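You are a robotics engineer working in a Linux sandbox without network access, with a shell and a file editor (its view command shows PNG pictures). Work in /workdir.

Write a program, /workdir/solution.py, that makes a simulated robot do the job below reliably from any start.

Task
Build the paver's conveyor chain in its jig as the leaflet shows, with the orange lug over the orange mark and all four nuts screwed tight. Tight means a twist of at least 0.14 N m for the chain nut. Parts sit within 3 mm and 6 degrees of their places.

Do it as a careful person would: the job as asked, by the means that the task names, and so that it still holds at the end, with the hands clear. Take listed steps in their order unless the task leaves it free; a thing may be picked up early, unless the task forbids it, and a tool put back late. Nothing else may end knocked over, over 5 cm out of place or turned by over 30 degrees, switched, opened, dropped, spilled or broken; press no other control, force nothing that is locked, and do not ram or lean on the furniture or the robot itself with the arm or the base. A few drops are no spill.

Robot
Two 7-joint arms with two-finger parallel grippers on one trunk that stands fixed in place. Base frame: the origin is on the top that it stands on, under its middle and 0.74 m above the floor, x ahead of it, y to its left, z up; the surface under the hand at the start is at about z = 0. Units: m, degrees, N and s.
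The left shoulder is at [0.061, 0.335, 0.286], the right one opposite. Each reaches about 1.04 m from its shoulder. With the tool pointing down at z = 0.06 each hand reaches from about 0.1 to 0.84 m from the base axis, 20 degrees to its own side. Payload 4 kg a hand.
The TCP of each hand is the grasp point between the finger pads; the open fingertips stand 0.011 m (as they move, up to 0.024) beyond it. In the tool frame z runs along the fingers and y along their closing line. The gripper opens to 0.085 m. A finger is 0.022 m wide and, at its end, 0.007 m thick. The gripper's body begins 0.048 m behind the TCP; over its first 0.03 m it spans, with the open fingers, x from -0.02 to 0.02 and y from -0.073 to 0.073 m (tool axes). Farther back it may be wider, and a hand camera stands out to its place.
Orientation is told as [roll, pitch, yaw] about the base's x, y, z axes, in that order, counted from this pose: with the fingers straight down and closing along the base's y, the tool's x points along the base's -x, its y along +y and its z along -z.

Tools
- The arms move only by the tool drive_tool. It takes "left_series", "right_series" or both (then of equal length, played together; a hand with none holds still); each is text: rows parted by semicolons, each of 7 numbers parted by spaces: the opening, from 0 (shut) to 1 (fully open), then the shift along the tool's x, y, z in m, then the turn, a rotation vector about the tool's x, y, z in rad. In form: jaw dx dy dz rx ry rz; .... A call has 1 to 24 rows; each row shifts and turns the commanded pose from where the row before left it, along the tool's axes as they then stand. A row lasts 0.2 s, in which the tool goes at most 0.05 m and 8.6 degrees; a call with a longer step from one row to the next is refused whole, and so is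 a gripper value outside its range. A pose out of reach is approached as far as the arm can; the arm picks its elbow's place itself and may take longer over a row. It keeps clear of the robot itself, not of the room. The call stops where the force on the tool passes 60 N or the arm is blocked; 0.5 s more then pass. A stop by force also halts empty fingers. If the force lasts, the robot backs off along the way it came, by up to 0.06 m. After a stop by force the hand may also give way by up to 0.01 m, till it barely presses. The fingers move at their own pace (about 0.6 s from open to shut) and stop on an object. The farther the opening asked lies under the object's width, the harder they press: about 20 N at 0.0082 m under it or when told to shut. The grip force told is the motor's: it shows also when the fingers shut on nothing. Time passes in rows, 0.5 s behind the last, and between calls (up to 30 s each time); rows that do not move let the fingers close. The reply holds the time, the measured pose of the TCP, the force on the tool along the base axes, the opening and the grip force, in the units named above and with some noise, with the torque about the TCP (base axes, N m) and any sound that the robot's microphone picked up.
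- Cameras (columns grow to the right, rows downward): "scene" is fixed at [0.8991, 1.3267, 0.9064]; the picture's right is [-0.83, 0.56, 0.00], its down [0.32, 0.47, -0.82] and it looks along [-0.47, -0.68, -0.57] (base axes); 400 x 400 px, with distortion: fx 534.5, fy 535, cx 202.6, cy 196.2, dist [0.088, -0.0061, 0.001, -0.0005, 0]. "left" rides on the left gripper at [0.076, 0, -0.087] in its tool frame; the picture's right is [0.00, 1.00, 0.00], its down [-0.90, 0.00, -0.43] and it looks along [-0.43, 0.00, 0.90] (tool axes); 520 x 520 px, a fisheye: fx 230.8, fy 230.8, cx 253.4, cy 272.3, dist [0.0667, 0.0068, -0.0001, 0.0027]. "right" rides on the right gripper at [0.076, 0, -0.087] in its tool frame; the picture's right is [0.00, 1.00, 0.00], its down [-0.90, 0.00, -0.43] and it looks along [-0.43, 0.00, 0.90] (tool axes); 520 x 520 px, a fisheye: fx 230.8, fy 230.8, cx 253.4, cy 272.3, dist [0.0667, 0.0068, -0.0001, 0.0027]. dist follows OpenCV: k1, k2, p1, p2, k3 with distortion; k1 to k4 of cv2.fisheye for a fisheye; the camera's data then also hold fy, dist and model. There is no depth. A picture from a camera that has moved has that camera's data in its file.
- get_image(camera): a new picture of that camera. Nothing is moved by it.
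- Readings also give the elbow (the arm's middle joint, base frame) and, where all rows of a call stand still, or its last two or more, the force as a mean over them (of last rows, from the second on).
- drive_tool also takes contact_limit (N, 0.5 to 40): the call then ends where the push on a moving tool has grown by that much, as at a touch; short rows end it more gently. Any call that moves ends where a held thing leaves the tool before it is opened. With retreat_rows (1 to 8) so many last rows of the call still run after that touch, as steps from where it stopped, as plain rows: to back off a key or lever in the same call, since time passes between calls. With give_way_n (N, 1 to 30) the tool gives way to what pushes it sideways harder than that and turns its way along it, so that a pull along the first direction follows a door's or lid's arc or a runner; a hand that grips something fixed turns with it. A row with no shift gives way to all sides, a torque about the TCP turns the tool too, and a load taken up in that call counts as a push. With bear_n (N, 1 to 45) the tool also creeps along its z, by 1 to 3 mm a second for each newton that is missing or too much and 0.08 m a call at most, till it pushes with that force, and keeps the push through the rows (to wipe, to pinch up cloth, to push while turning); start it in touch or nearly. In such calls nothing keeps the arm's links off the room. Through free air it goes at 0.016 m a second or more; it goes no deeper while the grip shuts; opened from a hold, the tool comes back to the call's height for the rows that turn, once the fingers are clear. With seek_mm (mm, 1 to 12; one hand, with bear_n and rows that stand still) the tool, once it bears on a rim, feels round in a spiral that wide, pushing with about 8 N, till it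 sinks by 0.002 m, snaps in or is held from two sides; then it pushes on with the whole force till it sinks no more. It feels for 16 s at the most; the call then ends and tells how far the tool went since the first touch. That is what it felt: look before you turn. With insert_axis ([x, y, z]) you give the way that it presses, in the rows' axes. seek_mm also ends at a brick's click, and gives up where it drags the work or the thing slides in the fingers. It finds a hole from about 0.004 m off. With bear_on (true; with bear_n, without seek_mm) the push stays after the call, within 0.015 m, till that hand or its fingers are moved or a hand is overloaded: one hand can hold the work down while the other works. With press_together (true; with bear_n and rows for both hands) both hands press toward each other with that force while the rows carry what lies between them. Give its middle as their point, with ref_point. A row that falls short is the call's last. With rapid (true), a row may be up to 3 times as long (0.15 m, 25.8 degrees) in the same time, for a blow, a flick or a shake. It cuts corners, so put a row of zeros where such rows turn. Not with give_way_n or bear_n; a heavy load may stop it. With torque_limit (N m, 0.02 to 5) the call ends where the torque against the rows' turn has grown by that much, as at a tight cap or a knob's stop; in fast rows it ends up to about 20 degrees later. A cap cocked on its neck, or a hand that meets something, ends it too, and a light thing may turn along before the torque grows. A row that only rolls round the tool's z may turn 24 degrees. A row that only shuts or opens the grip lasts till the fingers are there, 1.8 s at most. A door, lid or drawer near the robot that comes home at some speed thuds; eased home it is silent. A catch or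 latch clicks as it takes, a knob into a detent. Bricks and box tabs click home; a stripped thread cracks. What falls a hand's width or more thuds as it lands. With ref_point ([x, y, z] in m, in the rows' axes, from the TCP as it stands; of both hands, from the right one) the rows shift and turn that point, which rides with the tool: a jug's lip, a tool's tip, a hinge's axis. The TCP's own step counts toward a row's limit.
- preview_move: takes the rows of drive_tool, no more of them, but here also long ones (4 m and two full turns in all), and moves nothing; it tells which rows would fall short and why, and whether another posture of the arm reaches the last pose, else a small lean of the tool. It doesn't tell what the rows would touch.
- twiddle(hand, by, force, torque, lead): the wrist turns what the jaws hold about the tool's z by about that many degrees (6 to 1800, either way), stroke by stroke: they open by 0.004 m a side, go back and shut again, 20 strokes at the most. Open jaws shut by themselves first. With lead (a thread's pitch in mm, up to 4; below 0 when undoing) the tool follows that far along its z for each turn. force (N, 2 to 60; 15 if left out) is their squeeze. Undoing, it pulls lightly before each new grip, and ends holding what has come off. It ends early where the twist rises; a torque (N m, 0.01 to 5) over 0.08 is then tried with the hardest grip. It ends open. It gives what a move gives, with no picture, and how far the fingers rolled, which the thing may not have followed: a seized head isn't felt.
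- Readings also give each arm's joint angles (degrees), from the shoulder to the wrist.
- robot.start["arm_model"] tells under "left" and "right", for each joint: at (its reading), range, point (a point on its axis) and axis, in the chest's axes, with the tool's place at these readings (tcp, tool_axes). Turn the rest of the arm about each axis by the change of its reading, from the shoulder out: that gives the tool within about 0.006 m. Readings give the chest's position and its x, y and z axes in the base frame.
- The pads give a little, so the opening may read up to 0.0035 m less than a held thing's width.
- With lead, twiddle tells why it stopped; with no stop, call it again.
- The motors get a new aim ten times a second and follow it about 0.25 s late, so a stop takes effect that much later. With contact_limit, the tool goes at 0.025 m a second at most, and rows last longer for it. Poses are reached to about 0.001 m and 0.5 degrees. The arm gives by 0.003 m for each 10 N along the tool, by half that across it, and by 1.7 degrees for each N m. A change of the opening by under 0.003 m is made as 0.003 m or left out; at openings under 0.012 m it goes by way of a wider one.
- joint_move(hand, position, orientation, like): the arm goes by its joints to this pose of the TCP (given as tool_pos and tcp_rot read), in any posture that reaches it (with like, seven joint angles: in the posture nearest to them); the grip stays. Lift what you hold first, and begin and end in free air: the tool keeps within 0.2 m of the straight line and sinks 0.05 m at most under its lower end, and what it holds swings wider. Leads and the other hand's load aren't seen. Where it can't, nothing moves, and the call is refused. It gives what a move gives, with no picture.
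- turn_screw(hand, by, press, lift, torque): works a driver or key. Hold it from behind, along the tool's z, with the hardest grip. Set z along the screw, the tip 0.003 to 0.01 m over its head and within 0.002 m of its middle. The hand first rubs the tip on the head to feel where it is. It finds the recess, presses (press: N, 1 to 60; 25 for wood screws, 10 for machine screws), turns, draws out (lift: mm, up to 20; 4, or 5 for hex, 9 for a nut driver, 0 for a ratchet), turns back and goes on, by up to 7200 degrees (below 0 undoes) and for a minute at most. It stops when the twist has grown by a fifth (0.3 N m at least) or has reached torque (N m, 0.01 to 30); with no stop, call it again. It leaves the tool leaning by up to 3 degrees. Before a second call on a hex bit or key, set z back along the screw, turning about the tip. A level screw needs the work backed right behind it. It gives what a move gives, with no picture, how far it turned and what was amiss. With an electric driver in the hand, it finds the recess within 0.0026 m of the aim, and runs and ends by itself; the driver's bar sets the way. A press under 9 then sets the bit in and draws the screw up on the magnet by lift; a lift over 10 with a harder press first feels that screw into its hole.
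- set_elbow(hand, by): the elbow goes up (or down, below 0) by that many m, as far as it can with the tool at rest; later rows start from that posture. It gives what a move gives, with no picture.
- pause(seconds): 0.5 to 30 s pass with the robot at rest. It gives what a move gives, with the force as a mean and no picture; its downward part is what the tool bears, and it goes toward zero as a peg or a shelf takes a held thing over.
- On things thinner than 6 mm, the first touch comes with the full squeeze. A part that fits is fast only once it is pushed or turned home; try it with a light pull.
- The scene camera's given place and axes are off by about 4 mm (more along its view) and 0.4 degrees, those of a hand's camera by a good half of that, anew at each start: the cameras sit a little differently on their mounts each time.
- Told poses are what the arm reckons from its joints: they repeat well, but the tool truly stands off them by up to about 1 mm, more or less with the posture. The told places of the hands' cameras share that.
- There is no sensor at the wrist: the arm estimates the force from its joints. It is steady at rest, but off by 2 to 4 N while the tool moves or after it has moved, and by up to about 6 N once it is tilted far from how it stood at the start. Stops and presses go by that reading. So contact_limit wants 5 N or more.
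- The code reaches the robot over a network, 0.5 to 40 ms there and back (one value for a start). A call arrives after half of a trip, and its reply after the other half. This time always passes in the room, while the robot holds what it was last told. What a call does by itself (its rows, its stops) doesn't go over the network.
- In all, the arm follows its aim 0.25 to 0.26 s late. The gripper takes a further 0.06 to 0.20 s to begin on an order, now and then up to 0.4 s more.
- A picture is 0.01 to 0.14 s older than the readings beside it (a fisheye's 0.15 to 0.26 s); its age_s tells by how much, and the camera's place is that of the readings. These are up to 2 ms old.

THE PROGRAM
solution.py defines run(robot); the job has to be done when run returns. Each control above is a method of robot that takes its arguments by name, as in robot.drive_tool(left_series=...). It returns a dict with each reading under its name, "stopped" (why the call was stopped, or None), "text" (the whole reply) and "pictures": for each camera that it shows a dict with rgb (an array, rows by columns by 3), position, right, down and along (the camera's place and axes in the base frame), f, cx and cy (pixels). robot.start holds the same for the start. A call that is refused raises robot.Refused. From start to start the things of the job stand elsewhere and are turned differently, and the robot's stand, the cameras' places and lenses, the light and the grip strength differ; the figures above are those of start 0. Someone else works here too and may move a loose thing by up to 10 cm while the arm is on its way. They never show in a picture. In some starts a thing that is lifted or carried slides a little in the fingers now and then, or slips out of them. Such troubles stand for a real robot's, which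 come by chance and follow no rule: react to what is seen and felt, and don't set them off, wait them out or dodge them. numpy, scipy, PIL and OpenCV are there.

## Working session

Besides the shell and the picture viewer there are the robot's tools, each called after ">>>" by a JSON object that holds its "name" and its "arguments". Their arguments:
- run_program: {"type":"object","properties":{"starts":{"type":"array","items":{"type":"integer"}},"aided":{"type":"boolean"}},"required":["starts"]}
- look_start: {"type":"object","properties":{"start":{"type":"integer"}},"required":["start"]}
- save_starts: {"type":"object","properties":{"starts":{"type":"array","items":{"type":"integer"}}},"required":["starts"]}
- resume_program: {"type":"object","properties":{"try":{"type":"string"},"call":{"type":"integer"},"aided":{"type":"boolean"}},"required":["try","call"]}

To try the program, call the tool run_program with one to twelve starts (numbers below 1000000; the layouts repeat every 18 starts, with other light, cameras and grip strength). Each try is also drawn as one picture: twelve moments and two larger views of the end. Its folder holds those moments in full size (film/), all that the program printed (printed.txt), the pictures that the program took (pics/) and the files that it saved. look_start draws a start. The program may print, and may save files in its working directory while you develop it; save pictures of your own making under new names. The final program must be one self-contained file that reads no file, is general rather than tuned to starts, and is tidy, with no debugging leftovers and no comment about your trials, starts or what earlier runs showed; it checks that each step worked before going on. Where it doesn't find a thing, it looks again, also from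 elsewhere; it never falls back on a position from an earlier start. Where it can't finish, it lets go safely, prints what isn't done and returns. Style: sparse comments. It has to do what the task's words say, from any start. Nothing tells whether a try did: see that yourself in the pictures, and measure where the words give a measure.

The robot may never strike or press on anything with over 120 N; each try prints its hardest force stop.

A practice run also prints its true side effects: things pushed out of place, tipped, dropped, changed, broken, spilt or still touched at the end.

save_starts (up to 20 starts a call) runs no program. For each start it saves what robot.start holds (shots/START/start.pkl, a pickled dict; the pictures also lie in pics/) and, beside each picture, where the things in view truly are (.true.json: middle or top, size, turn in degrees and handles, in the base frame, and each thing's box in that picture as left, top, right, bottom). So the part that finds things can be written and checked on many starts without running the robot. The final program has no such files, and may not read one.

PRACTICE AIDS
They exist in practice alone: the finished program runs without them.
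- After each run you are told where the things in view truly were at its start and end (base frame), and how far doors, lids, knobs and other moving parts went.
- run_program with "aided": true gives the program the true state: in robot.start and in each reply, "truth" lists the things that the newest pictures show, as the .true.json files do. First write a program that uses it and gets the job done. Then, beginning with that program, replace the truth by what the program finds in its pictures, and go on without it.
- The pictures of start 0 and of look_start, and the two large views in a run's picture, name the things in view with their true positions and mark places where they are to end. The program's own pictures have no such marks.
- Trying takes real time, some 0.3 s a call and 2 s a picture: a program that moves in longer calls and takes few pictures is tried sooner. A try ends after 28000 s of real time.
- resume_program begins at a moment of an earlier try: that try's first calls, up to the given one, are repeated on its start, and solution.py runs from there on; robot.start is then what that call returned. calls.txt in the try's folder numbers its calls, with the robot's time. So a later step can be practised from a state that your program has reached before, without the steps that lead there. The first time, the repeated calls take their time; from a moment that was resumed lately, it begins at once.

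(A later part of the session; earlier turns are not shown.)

View /workdir/tmp/lay.png

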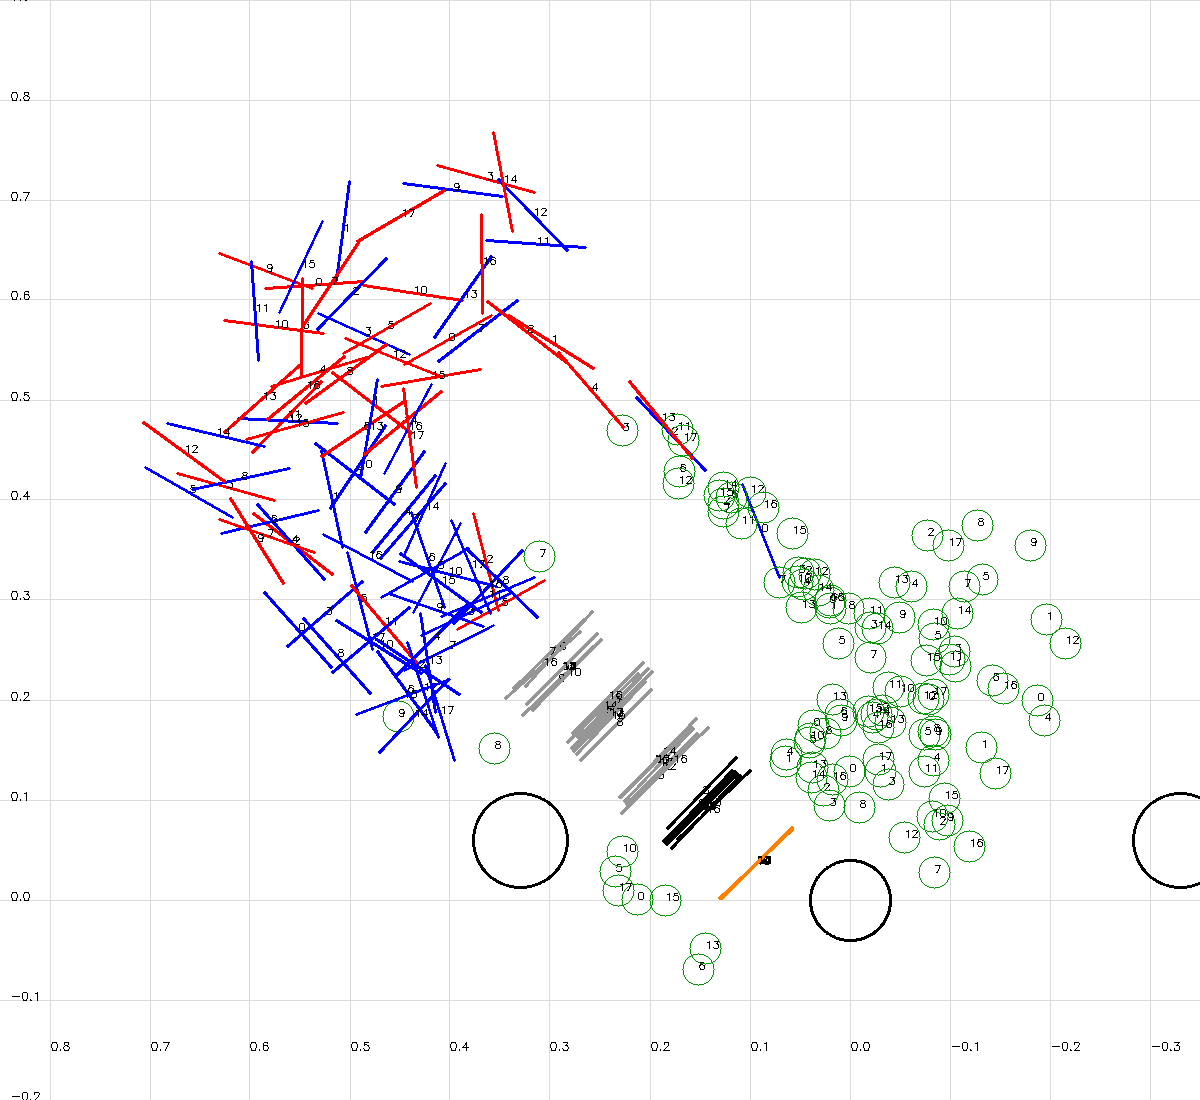

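```bash
cd /workdir && cat > tmp/cam.py <<'E'
import json,pickle,cv2,numpy as np
class Cam:
    def __init__(s,p):
        s.rgb=p.get('rgb'); s.pos=np.array(p['position'],float)
        R=np.array([p['right'],p['down'],p['along']],float); u,_,v=np.linalg.svd(R); s.R=u@v
        s.f=p['f'];s.fy=p.get('fy',s.f);s.cx=p['cx'];s.cy=p['cy'];s.k=np.array(p['dist'],float);s.fish=p['model']=='fisheye'
    def project(s,P):
        q=(np.asarray(P,float)-s.pos)@s.R.T
        if s.fish:
            r=np.hypot(q[...,0],q[...,1])+1e-12;t=np.arctan2(r,q[...,2]);t2=t*t;k=s.k
            d=t*(1+t2*(k[0]+t2*(k[1]+t2*(k[2]+t2*k[3]))))/r
            return np.stack([s.cx+s.f*q[...,0]*d,s.cy+s.fy*q[...,1]*d],-1)
        z=np.maximum(q[...,2],1e-3);x=q[...,0]/z;y=q[...,1]/z;r2=np.minimum(x*x+y*y,2);k=s.k
        d=1+r2*(k[0]+r2*(k[1]+r2*k[4]))
        return np.stack([s.cx+s.f*(x*d+2*k[2]*x*y+k[3]*(r2+2*x*x)),s.cy+s.fy*(y*d+k[2]*(r2+2*y*y)+2*k[3]*x*y)],-1)
    def ray(s,uv):
        uv=np.asarray(uv,float);x=(uv[...,0]-s.cx)/s.f;y=(uv[...,1]-s.cy)/s.fy
        if s.fish:
            d=np.hypot(x,y)+1e-12;t=d.copy();k=s.k
            for _ in range(20):
                t2=t*t;t=d/(1+t2*(k[0]+t2*(k[1]+t2*(k[2]+t2*k[3]))))
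            q=np.stack([np.sin(t)*x/d,np.sin(t)*y/d,np.cos(t)],-1)
        else:
            a,b=x,y;k=s.k
            for _ in range(10):
                r2=a*a+b*b;d=1+r2*(k[0]+r2*(k[1]+r2*k[4]))
                a,b=(x-2*k[2]*a*b-k[3]*(r2+2*a*a))/d,(y-k[2]*(r2+2*b*b)-2*k[3]*a*b)/d
            q=np.stack([a,b,np.ones_like(a)],-1);q/=np.linalg.norm(q,axis=-1,keepdims=True)
        return q@s.R
    def hit(s,uv,z):
        d=s.ray(uv);return s.pos+d*((z-s.pos[2])/d[...,2])[...,None]
    def plane(s,o,ex,ey,w,h,res):
        i,j=np.meshgrid(np.arange(w)-w/2,np.arange(h)-h/2)
        P=np.asarray(o)+i[...,None]*res*np.asarray(ex)+j[...,None]*res*np.asarray(ey)
        m=s.project(P).astype(np.float32)
        return cv2.remap(s.rgb,m[...,0],m[...,1],cv2.INTER_CUBIC)
def load(path):
    p=json.load(open(path[:-4]+'.json'));p['rgb']=cv2.imread(path)[...,::-1].copy();return Cam(p)
def save(path,rgb): cv2.imwrite(path,np.ascontiguousarray(rgb[...,::-1]))
E
python3 - <<'E'
import sys;sys.path.insert(0,'tmp')
from cam import *
out=[]
for s,c in((0,'right'),(1,'scene'),(4,'scene'),(13,'scene')):
    C=load(f'shots/{s}/pics/000_{c}.png')
    im=C.plane((.3,.2,0),(0,-1,0),(-1,0,0),700,600,.0016).copy()
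    P=lambda x,y:(int(350-(y-.2)/.0016),int(300-(x-.3)/.0016))
    for x in np.arange(-.1,.8,.1):
        for y in np.arange(-.3,.8,.1):
            cv2.circle(im,P(x,y),2,(255,0,0),-1)
        cv2.putText(im,f'{x:.1f}',P(x,.75),0,.4,(255,255,0))
    for y in np.arange(-.3,.8,.1): cv2.putText(im,f'{y:.1f}',P(-.16,y),0,.4,(255,255,0))
    out.append(im)
save('tmp/a.png',np.vstack([np.hstack(out[:2]),np.hstack(out[2:])]))
E
```

```text
(no output)
```

View /workdir/tmp/a.png

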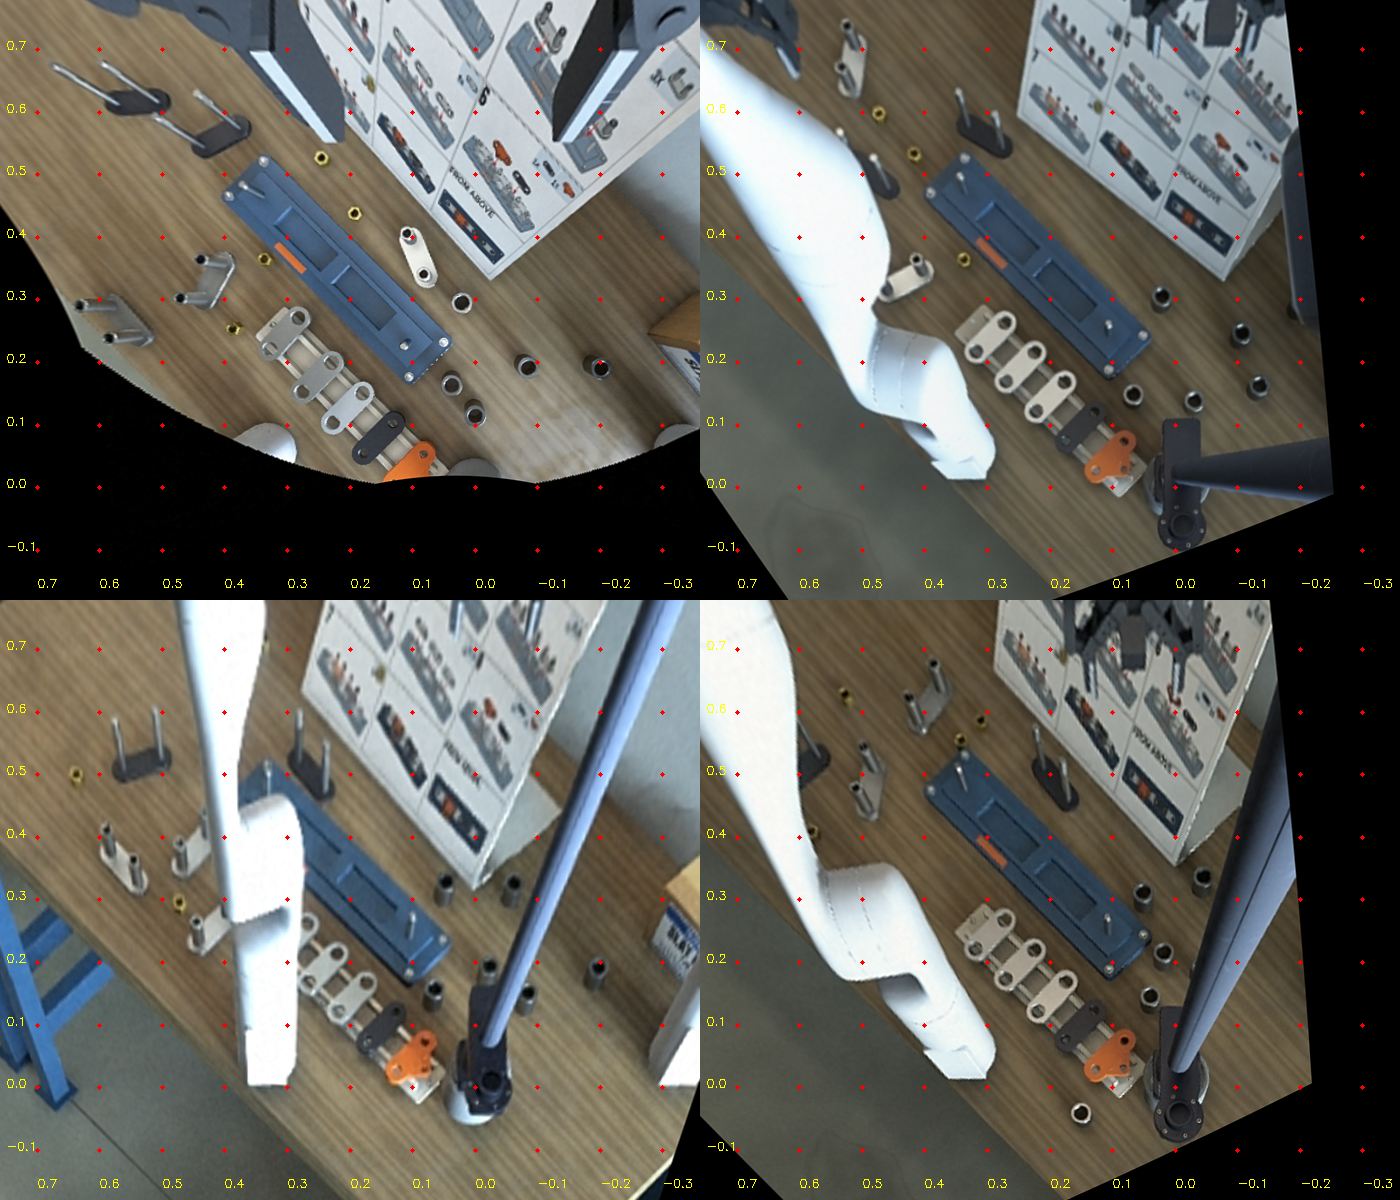

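```bash
cd /workdir && mkdir -p dev && cat > dev/base0.py <<'E'
import time, pickle
import numpy as np
from scipy.spatial.transform import Rotation as Rot
R0=np.diag([-1.,1.,-1.])
def ori(roll,pitch,yaw): return Rot.from_euler('xyz',[roll,pitch,yaw],degrees=True).as_matrix()@R0
def rpy(R): return Rot.from_matrix(R@R0).as_euler('xyz',degrees=True)
class Arm:
    def __init__(s,robot,name):
        s.r=robot;s.n=name;s.jaw=1.0;s.take(robot.start);s.cp=s.p.copy();s.cR=s.R.copy()
    def take(s,d):
        s.last=d;s.p=np.array(d[s.n+'_tool_pos']);s.R=ori(*d[s.n+'_tcp_rot']);s.q=d[s.n+'_joint angles']
    def rows(s,p,R,jaw=None,step=.045,ang=8,p0=None,Rs=None):
        p0=s.p if p0 is None else p0;Rs=s.R if Rs is None else Rs
        jaw=s.jaw if jaw is None else jaw
        rv=Rot.from_matrix(Rs.T@R).as_rotvec();d=np.array(p)-p0
        n=max(1,int(np.ceil(max(np.linalg.norm(d)/step,np.degrees(np.linalg.norm(rv))/ang))))
        out=[]
        for i in range(n):
            Ri=Rs@Rot.from_rotvec(rv*i/n).as_matrix()
            out.append([jaw,*(Ri.T@d/n),*(rv/n)])
        return out
    def txt(s,rows): return '; '.join(' '.join(f'{v:.6f}' for v in r) for r in rows)
    def go(s,p,R,jaw=None,step=.045,ang=8,**kw):
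        if jaw is not None:s.jaw=jaw
        rows=s.rows(p,R,jaw,step,ang)
        for i in range(0,len(rows),24):
            t=time.time();d=s.r.drive_tool(**{s.n+'_series':s.txt(rows[i:i+24])},**kw);s.take(d)
            if d['stopped']:break
        print(s.n,'go',np.round(p,4),np.round(rpy(R),1),'->',s.p,np.round(rpy(s.R),1),s.q,'F',d[s.n+'_wrist_force'],'w',d[s.n+'_grip_width'],d['stopped'],'t',d['time_s'],list(d.get('pictures',{})))
        return d
    def preview(s,*poses,jaw=None):
        rows=[];p0,Rs=s.p,s.R
        for p,R in poses:
            rows+=s.rows(p,R,jaw,9,999,p0,Rs);p0,Rs=np.array(p),R
        return s.r.preview_move(**{s.n+'_series':s.txt(rows)})
    def pic(s):
        return s.r.get_image(camera=s.n)
def look_pose(campos,target,yaw=None):
    """tool pose whose camera sits at campos and looks at target"""
    a=np.array(target,float)-campos;a/=np.linalg.norm(a)
    if yaw is None: yaw=np.degrees(np.arctan2(a[1],a[0]))
    h=np.array([np.cos(np.radians(yaw)),np.sin(np.radians(yaw)),0])
    tilt=np.degrees(np.arctan2(a@h,-a[2]))-25.5
    R=ori(0,-tilt,yaw)
    return np.array(campos)-R@np.array([.076,0,-.087]),R
E
cat > dev/e1.py <<'E'
def run(robot):
    L=Arm(robot,'left');Rr=Arm(robot,'right')
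    d=Rr.go([.30,-.2,.35],ori(0,0,0));print(d['text']);print(d.keys())
    d=L.preview(([.037,.093,.1],ori(0,0,-45)),([.037,.093,.016],ori(0,0,-45)));print(d)
    d=L.go([.35,.225,.25],ori(0,0,-45));d=L.pic();print(d['text'])
    for s in(-.1,0,.1):
        L.go([.35+s*.707,.225+s*.707,.10],ori(0,0,-45));L.pic()
    L.go([.35,.225,.25],ori(0,0,-45))
    u=np.array([.64,.77,0]);n=np.array([.77,-.64,0]);c=np.array([.46,.13,0])
    for s in (-.1,0,.1):
      for h,b in((.05,.03),(.15,.09)):
        tg=c+u*s+n*b+[0,0,h]
        p,R=look_pose(tg-n*.16+[0,0,.13],tg)
        L.go(p,R);L.pic()
    L.go([.35,.225,.25],ori(0,0,-45))
    robot.get_image(camera='scene')
E
cat dev/base0.py dev/e1.py > solution.py
```

```text
(no output)
```

>>> {"name": "run_program", "arguments": {"starts": [0], "aided": true}}

```text
start 0: the program ran to its end; ended at 20 s after 25 calls; force stops 0; side effects: none; picture: runs/002_start0/film.png
truly, at the start (base frame, m): pin link middle [0.56, 0.402, 0.032], turned 119.0 degrees; pin link middle [0.615, 0.535, 0.032], turned -86.0 degrees; bushed link middle [0.369, 0.089, 0.019], turned 22.0 degrees; inner side bar middle [0.251, 0.291, 0.016], turned -42.0 degrees; bushed link middle [0.27, 0.552, 0.019], turned 42.0 degrees; inner side bar middle [0.184, 0.241, 0.016], turned -45.0 degrees; bushed link middle [0.332, 0.413, 0.019], turned 152.0 degrees; inner side bar middle [0.138, 0.195, 0.016], turned -45.0 degrees; chain roller middle [0.001, 0.213, 0.013], turned 45.0 degrees; chain roller middle [0.129, 0.001, 0.013], turned 19.0 degrees; chain roller middle [0.298, 0.021, 0.013], turned -134.0 degrees; chain roller middle [0.2, -0.187, 0.013], turned 131.0 degrees; chain roller middle [0.201, -0.078, 0.013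], turned -173.0 degrees; chain roller middle [0.175, 0.037, 0.013], turned -49.0 degrees; outer side bar middle [0.091, 0.148, 0.016], turned -45.0 degrees; slat lug bar middle [0.037, 0.093, 0.016], turned -45.0 degrees
truly, at the end (base frame, m): pin link middle [0.56, 0.402, 0.032], turned 119.0 degrees; pin link middle [0.615, 0.535, 0.032], turned -86.0 degrees; bushed link middle [0.369, 0.089, 0.019], turned 22.0 degrees; inner side bar middle [0.251, 0.291, 0.016], turned -42.0 degrees; bushed link middle [0.27, 0.552, 0.019], turned 42.0 degrees; inner side bar middle [0.184, 0.241, 0.016], turned -45.0 degrees; bushed link middle [0.332, 0.413, 0.019], turned 152.0 degrees; inner side bar middle [0.138, 0.195, 0.016], turned -45.0 degrees; chain roller middle [0.001, 0.213, 0.013], turned 45.0 degrees; chain roller middle [0.129, 0.001, 0.013], turned 19.0 degrees; chain roller middle [0.298, 0.021, 0.013], turned -134.0 degrees; chain roller middle [0.2, -0.187, 0.013], turned 131.0 degrees; chain roller middle [0.201, -0.078, 0.013], turned -173.0 degrees; chain roller middle [0.175, 0.037, 0.013], turned -49.0 degrees; outer side bar middle [0.091, 0.148, 0.016], turned -45.0 degrees; slat lug bar middle [0.037, 0.093, 0.016], turned -45.0 degrees
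 'outer side bar', 'centre': [0.091, 0.148, 0.016], 'size': [0.1, 0.036, 0.006], 'yaw': -45.0, 'tilt': 0, 'foot_top_z': [0.013, 0.019]}, {'name': 'slat lug bar', 'centre': [0.037, 0.093, 0.016], 'size': [0.1, 0.058, 0.006], 'yaw': -45.0, 'tilt': 0, 'foot_top_z': [0.013, 0.019]}], 'pictures': {}}
left go [0.35  0.225 0.25 ] [  0.   0. -45.] -> [0.3497 0.2243 0.2505] [  0.3   0.1 -45. ] [35.1, 3.8, 16.0, 114.0, -0.8, 62.4, -153.7] F [1.9, 1.4, -0.1] w 0.0852 None t 4.4 []
taken
left go [0.2793 0.1543 0.1   ] [  0.   0. -45.] -> [0.2795 0.1542 0.1   ] [ -0.3   0.  -45. ] [47.5, 18.1, 11.5, 133.6, -7.9, 28.8, -164.5] F [0.0, 2.3, -0.5] w 0.0852 None t 6.1 []
left go [0.35  0.225 0.1  ] [  0.   0. -45.] -> [0.3501 0.2257 0.1006] [ -0.1  -0.1 -45.1] [29.5, 20.5, 12.8, 129.1, -8.8, 31.2, -144.9] F [0.8, 0.8, 0.8] w 0.0852 None t 7.3 []
left go [0.4207 0.2957 0.1   ] [  0.   0. -45.] -> [0.4205 0.2953 0.1   ] [ -0.2  -0.1 -45.1] [15.1, 25.5, 13.2, 119.6, -10.0, 35.9, -129.9] F [-0.4, -0.7, 0.3] w 0.0852 None t 8.4 []
left go [0.35  0.225 0.25 ] [  0.   0. -45.] -> [0.3498 0.224  0.2498] [  0.2   0.1 -45. ] [32.5, 3.9, 13.2, 113.9, -0.7, 62.3, -154.0] F [0.9, -0.6, 0.1] w 0.0852 None t 10.1 []
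left go [0.3774 0.0684 0.1341] [  0.  -25.4 -39.7] -> [0.3783 0.0685 0.1335] [  0.  -25.5 -39.3] [42.7, 17.3, 4.3, 133.7, -22.9, 3.8, -157.1] F [-1.0, 2.7, 3.0] w 0.0852 None t 11.7 []
left go [0.4236 0.03   0.2341] [  0.  -25.4 -39.7] -> [0.4229 0.0294 0.235 ] [  0.1 -25.5 -39.9] [59.1, 11.6, 23.4, 115.0, -11.6, 29.3, -168.4] F [-0.4, 1.2, 1.2] w 0.0852 None t 13.0 []
left go [0.4414 0.1454 0.1341] [  0.  -25.4 -39.7] -> [0.441  0.1461 0.1335] [  0.1 -25.5 -39.9] [14.3, 19.2, -6.2, 130.5, -45.7, 9.0, -115.9] F [-1.4, 0.3, 1.0] w 0.0852 None t 14.5 []
left go [0.4876 0.107  0.2341] [  0.  -25.4 -39.7] -> [0.489  0.1071 0.2341] [  0.1 -25.4 -39.9] [37.6, 13.4, 18.0, 112.3, -22.8, 32.5, -144.1] F [-0.7, 1.2, -0.2] w 0.0852 None t 15.9 []
left go [0.5054 0.2224 0.1341] [  0.  -25.4 -39.7] -> [0.5047 0.2221 0.1333] [ -0.3 -25.4 -39.5] [5.4, 23.2, 2.5, 122.4, -50.7, 20.8, -97.9] F [-0.4, -0.1, 1.0] w 0.0852 None t 17.2 []
left go [0.5516 0.184  0.2341] [  0.  -25.4 -39.7] -> [0.5509 0.1839 0.2344] [ -0.2 -25.2 -39.6] [21.8, 18.2, 16.9, 105.4, -30.5, 39.4, -126.2] F [0.3, 1.9, 1.3] w 0.0852 None t 18.4 []
left go [0.35  0.225 0.25 ] [  0.   0. -45.] -> [0.35   0.2252 0.2489] [  0.3  -0.5 -44.9] [37.7, 3.4, 19.2, 114.7, -1.3, 61.5, -153.0] F [2.4, 1.8, -1.1] w 0.0852 None t 19.9 []
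```

```bash
cd /workdir && ls runs runs/002_start0 runs/002_start0/pics && cut -c1-900 runs/002_start0/printed.txt | head -30; cat runs/002_start0/calls.txt | cut -c1-200 | head
```

```text
runs:
002_start0

runs/002_start0:
calls.txt
film
film.png
pics
printed.txt
solution.py

runs/002_start0/pics:
000_left.json
000_left.png
000_right.json
000_right.png
000_scene.json
000_scene.png
004_left.json
004_left.png
007_left.json
007_left.png
009_left.json
009_left.png
011_left.json
011_left.png
015_left.json
015_left.png
017_left.json
017_left.png
019_left.json
019_left.png
021_left.json
021_left.png
024_left.json
024_left.png
026_left.json
026_left.png
028_scene.json
028_scene.png
right go [ 0.3  -0.2   0.35] [0. 0. 0.] -> [ 0.3004 -0.1992  0.3501] [0.  0.  0.1] [33.5, -5.2, 4.6, 103.5, 0.4, 81.7, 151.1] F [0.2, 1.1, 1.2] w 0.0852 None t 2.5 []
time_s: 2.5
left_tool_pos: [0.4037, 0.4798, 0.3332]
left_tcp_rot: [0.1, 0.1, 0.0]
left_wrist_force: [0.3, 0.0, 0.0]
left_torque: [-0.04, 0.06, -0.06]
left_grip_width: 0.0852
left_grip_force: 0.1
left_joint angles: [9.7, 9.9, 40.4, 92.8, -6.4, 79.7, -148.6]
left_elbow: [0.137, 0.324, 0.7]
right_tool_pos: [0.3004, -0.1992, 0.3501]
right_tcp_rot: [0.0, 0.0, 0.1]
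right_wrist_force: [0.2, 1.1, 1.2]
right_torque: [-0.06, -0.08, 0.02]
right_grip_width: 0.0852
right_grip_force: 0.1
right_joint angles: [33.5, -5.2, 4.6, 103.5, 0.4, 81.7, 151.1]
right_elbow: [0.0312, -0.3551, 0.7049]
right joints allow a turn about the tool's z of: [330.0, -20.0]
chest position: [0.0001, 0.0001, 0.2858]
chest axes: [[1.0, 0.0, 0.0], [0.0, 1.0, 0.0], [0.0, 0.0, 1.0]]
dict_keys(['stopped', 'text', 'time_s', 'left_tool_pos', 'left_tcp_rot', 'left_wrist_force', 'left_torque', 'left_grip_width', 'left_grip_force', 'left_joint angles', 'left_elbow', 'right_tool_pos', 'right_tcp_rot', 'right_wrist_force', 'right_torque', 'right_grip_width', 'right_grip_force', 'right_joint angles', 'right_elbow', "right joints allow a turn about the tool's z of", 'chest position', 'chest axes', 'truth', 'pictures'])
{'stopped': None, 'text': "left hand would fall short: row 1, 2 (row 1: the arm would meet the robot's body; short by 0.253 m and 20.0 degrees; no clear posture reaches the last pose from here)", 'left hand would fall short': "row 1, 2 (row 1: the arm would meet the robot's body; short by 0.253 m and 20.0 degrees; no clear posture reaches the last pose from here)", 'truth': [{'name': 'pin link', 'centre': [0.56, 0.402, 0.032], 'size': [0.1, 0.036, 0.064], 'yaw': 119.0, 'tilt': 0, 'foot_top_z': [0.0, 0.064]}, {'name': 'pin link', 'centre': [0.615, 0.535, 0.032], 'size': [0.1, 0.036, 0.064], 'yaw': -86.0, 'tilt': 0, 'foot_top_z': [0.0, 0.064]}, {'name': 'bushed link', 'centre': [0.369, 0.089, 0.019], 'size': [0.1, 0.036, 0.038], 'yaw': 22.0, 'tilt': 0, 'foot_top_z': [0.0, 0.038]}, {'name': 'inner side bar', 'centre': [0.251, 0.291, 0.016], 'size': [0.1, 0.036, 0.006], 'yaw': -42.0, 'tilt':
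left go [0.35  0.225 0.25 ] [  0.   0. -45.] -> [0.3497 0.2243 0.2505] [  0.3   0.1 -45. ] [35.1, 3.8, 16.0, 114.0, -0.8, 62.4, -153.7] F [1.9, 1.4, -0.1] w 0.0852 None t 4.4 []
taken
left go [0.2793 0.1543 0.1   ] [  0.   0. -45.] -> [0.2795 0.1542 0.1   ] [ -0.3   0.  -45. ] [47.5, 18.1, 11.5, 133.6, -7.9, 28.8, -164.5] F [0.0, 2.3, -0.5] w 0.0852 None t 6.1 []
left go [0.35  0.225 0.1  ] [  0.   0. -45.] -> [0.3501 0.2257 0.1006] [ -0.1  -0.1 -45.1] [29.5, 20.5, 12.8, 129.1, -8.8, 31.2, -144.9] F [0.8, 0.8, 0.8] w 0.0852 None t 7.3 []
left go [0.4207 0.2957 0.1   ] [  0.   0. -45.] -> [0.4205 0.2953 0.1   ] [ -0.2  -0.1 -45.1] [15.1, 25.5, 13.2, 119.6, -10.0, 35.9, -129.9] F [-0.4, -0.7, 0.3] w 0.0852 None t 8.4 []
left go [0.35  0.225 0.25 ] [  0.   0. -45.] -> [0.3498 0.224  0.2498] [  0.2   0.1 -45. ] [32.5, 3.9, 13.2, 113.9, -0.7, 62.3, -154.0] F [0.9, -0.6, 0.1] w 0.0852 None t 10.1 []
left go [0.3774 0.0684 0.1341] [  0.  -25.4 -39.7] -> [0.3783 0.0685 0.1335] [  0.  -25.5 -39.3] [42.7, 17.3, 4.3, 133.7, -22.9, 3.8, -157.1] F [-1.0, 2.7, 3.0] w 0.0852 None t 11.7 []
1 2.5 s drive_tool
2 2.5 s preview_move
3 4.4 s drive_tool
4 4.4 s get_image
5 6.1 s drive_tool
6 6.1 s get_image
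7 7.3 s drive_tool
8 7.3 s get_image
9 8.4 s drive_tool
10 8.4 s get_image
```

```bash
cd /workdir && python3 - <<'E'
import sys;sys.path.insert(0,'tmp')
from cam import *
d='runs/002_start0/pics/'
ims=[cv2.imread(d+f'{n:03d}_left.png') for n in (4,7,9,11,15,17,19,21,24)]
cv2.imwrite('tmp/a.png',np.vstack([np.hstack(ims[r*3:r*3+3]) for r in range(3)]))
E
```

```text
(no output)
```

View /workdir/tmp/a.png

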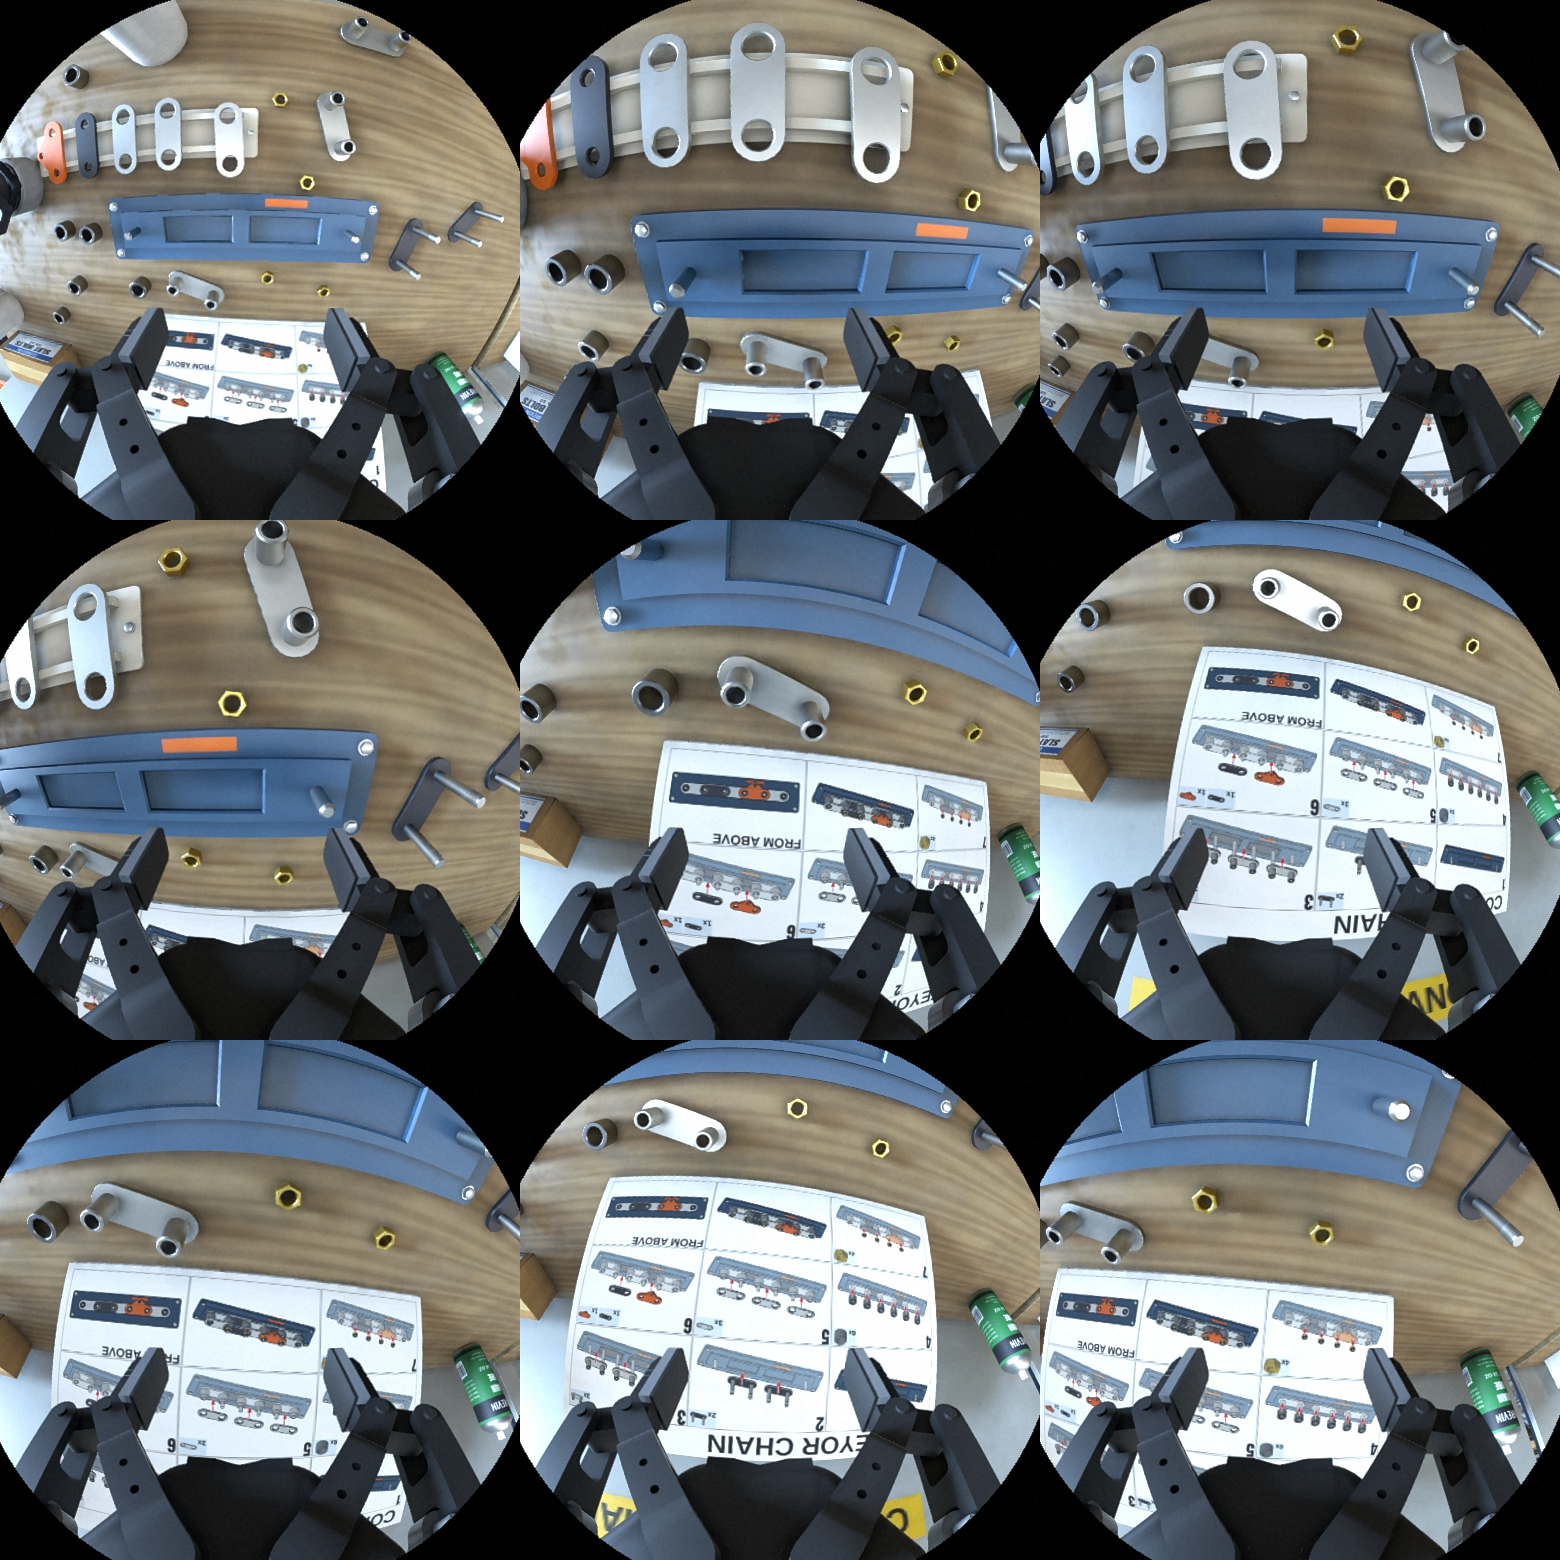

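```bash
cd /workdir && cat >> tmp/cam.py <<'E'
def tri(obs):
    A=np.zeros((3,3));b=np.zeros(3)
    for C,uv in obs:
        d=C.ray(np.array(uv,float));M=np.eye(3)-np.outer(d,d);A+=M;b+=M@C.pos
    P=np.linalg.solve(A,b)
    return P,[np.round(C.project(P)-uv,1) for C,uv in obs]
E
python3 - <<'E'
import sys;sys.path.insert(0,'tmp')
from cam import *
np.set_printoptions(precision=4,suppress=True)
d='runs/002_start0/pics/'
C={n:load(d+f'{n:03d}_left.png') for n in (4,7,9,11,15,17,19,21,24,26)}
S=load('shots/0/pics/000_scene.png');R=load('shots/0/pics/000_right.png')
a,e=tri([(C[15],(664-520,741-520)),(C[17],(1203-1040,647-520)),(C[19],(69,1263-1040)),(C[21],(610-520,1177-1040))]);print(a,e)
b,e=tri([(C[15],(986-520,781-520)),(C[17],(1495-1040,698-520)),(C[19],(421,1297-1040)),(C[21],(924-520,1216-1040)),(C[24],(1393-1040,1297-1040))]);print(b,e)
c,e=tri([(S,(158/3,278/3)),(R,(157/2.5,888/2.5))]);print(c,e)
ex=(a-b)/np.linalg.norm(a-b);ey=a-c;ey-=ex*(ey@ex);h=np.linalg.norm(ey);ey/=h
print(ex,ey,h,np.linalg.norm(a-b))
o=(a+b)/2-ey*h/2
im=C[21].plane(o,ex,ey,1400,1100,.0003);save('tmp/a.png',im)
im=C[15].plane(a-ex*.065-ey*.05,ex,ey,700,500,.0002)
im2=C[19].plane(a-ex*.2-ey*.05,ex,ey,700,500,.0002)
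save('tmp/b.png',np.hstack([im2,im]))
E
```

```text
[ 0.3281 -0.027   0.0063] [array([ 1.3, -3.7]), array([-0.3, -0.9]), array([-0.4,  2.6]), array([-0.3,  1.4])]
[0.6354 0.2588 0.0047] [array([ 3.4, -1.8]), array([-0. ,  5.4]), array([-2.1, -0.6]), array([ 0.4, -2.3]), array([-2.2, -1.2])]
[ 0.4323 -0.1327  0.2663] [array([-0., -0.]), array([ 0.1, -0.1])]
[-0.7323 -0.681   0.0036] [-0.3398  0.3608 -0.8686] 0.2994171858461691 0.4196942043484673
```

View /workdir/tmp/a.png

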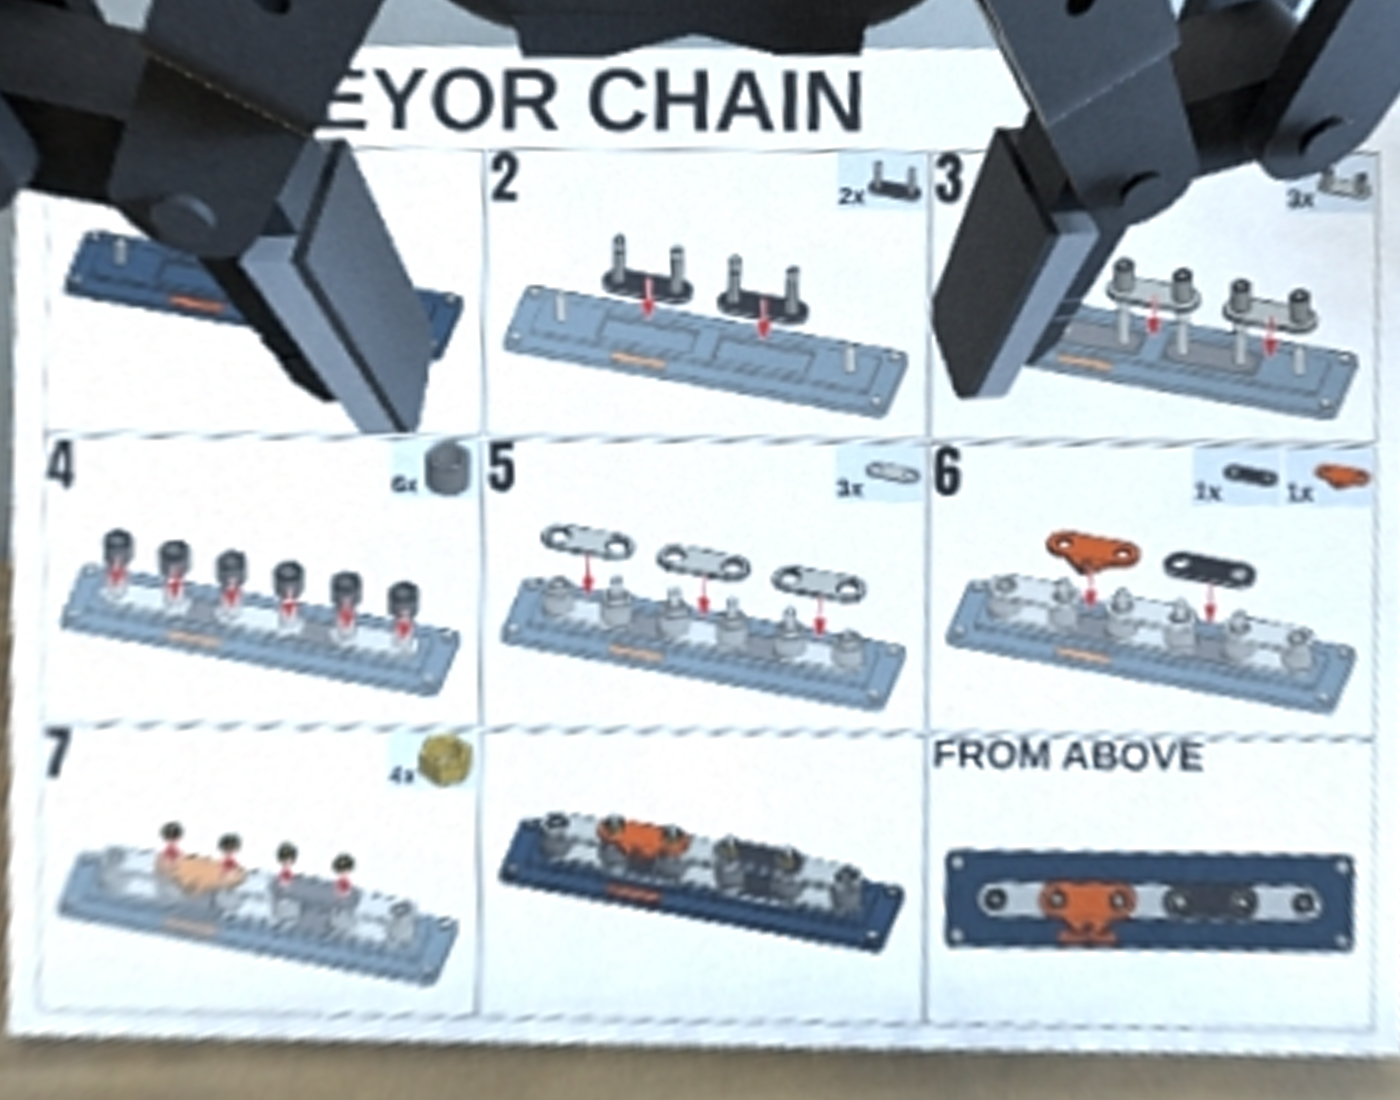

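View /workdir/tmp/b.png

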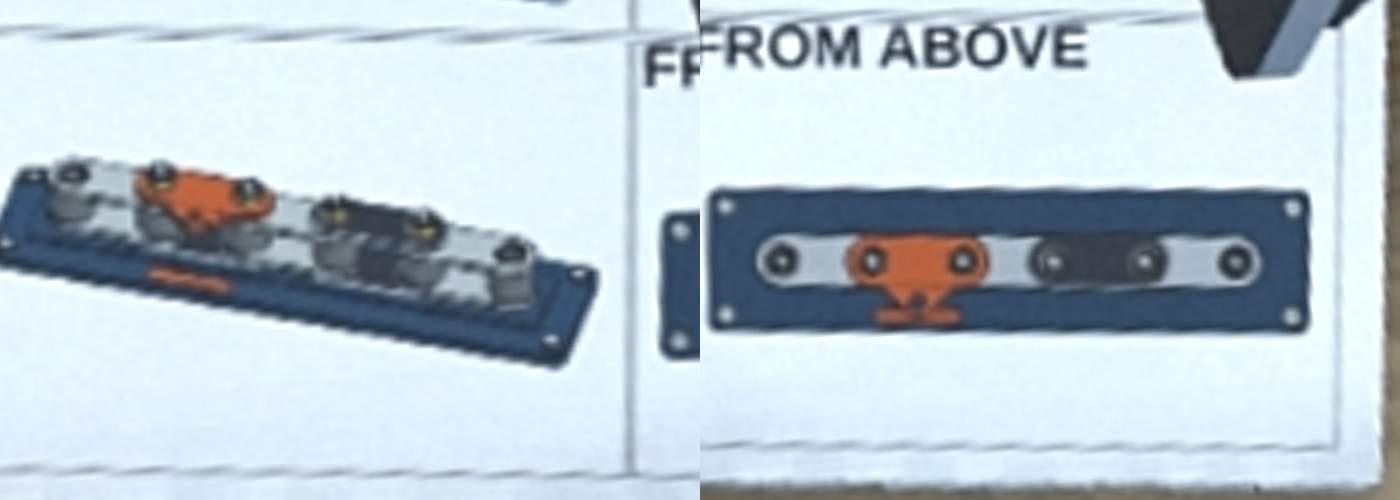

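```bash
cd /workdir && cat >> tmp/cam.py <<'E'
def grid(im,o2,res,step=.02,lab=True):
    im=im.copy();h,w=im.shape[:2]
    for ax,n in((0,w),(1,h)):
        lo=o2[ax]-n/2*res;hi=o2[ax]+n/2*res
        for g in np.arange(np.ceil(lo/step),hi/step)*step:
            p=int(round((g-o2[ax])/res+n/2))
            if ax==0: cv2.line(im,(p,0),(p,8),(255,255,0));cv2.putText(im,f'{g*1000:.0f}',(p-10,20),0,.35,(255,255,0))
            else: cv2.line(im,(0,p),(8,p),(255,255,0));cv2.putText(im,f'{g*1000:.0f}',(10,p+4),0,.35,(255,255,0))
    for gx in np.arange(np.ceil((o2[0]-w/2*res)/step),(o2[0]+w/2*res)/step)*step:
        for gy in np.arange(np.ceil((o2[1]-h/2*res)/step),(o2[1]+h/2*res)/step)*step:
            cv2.circle(im,(int(round((gx-o2[0])/res+w/2)),int(round((gy-o2[1])/res+h/2))),1,(255,0,0),-1)
    return im
E
python3 - <<'E'
import sys;sys.path.insert(0,'tmp')
from cam import *
np.set_printoptions(precision=4,suppress=True)
d='runs/002_start0/pics/'
C={n:load(d+f'{n:03d}_left.png') for n in (4,7,9,11,15,17,19,21,24,26)}
u=np.array([1,1,0])/2**.5;v=np.array([1,-1,0])/2**.5
o=np.array([.35,.225,0])
ims=[grid(C[n].plane(o+[0,0,.012],u,v,1500,420,.0003),(0,0),.0003) for n in(7,9,11)]
save('tmp/a.png',np.vstack(ims))
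E
```

```text
(no output)
```

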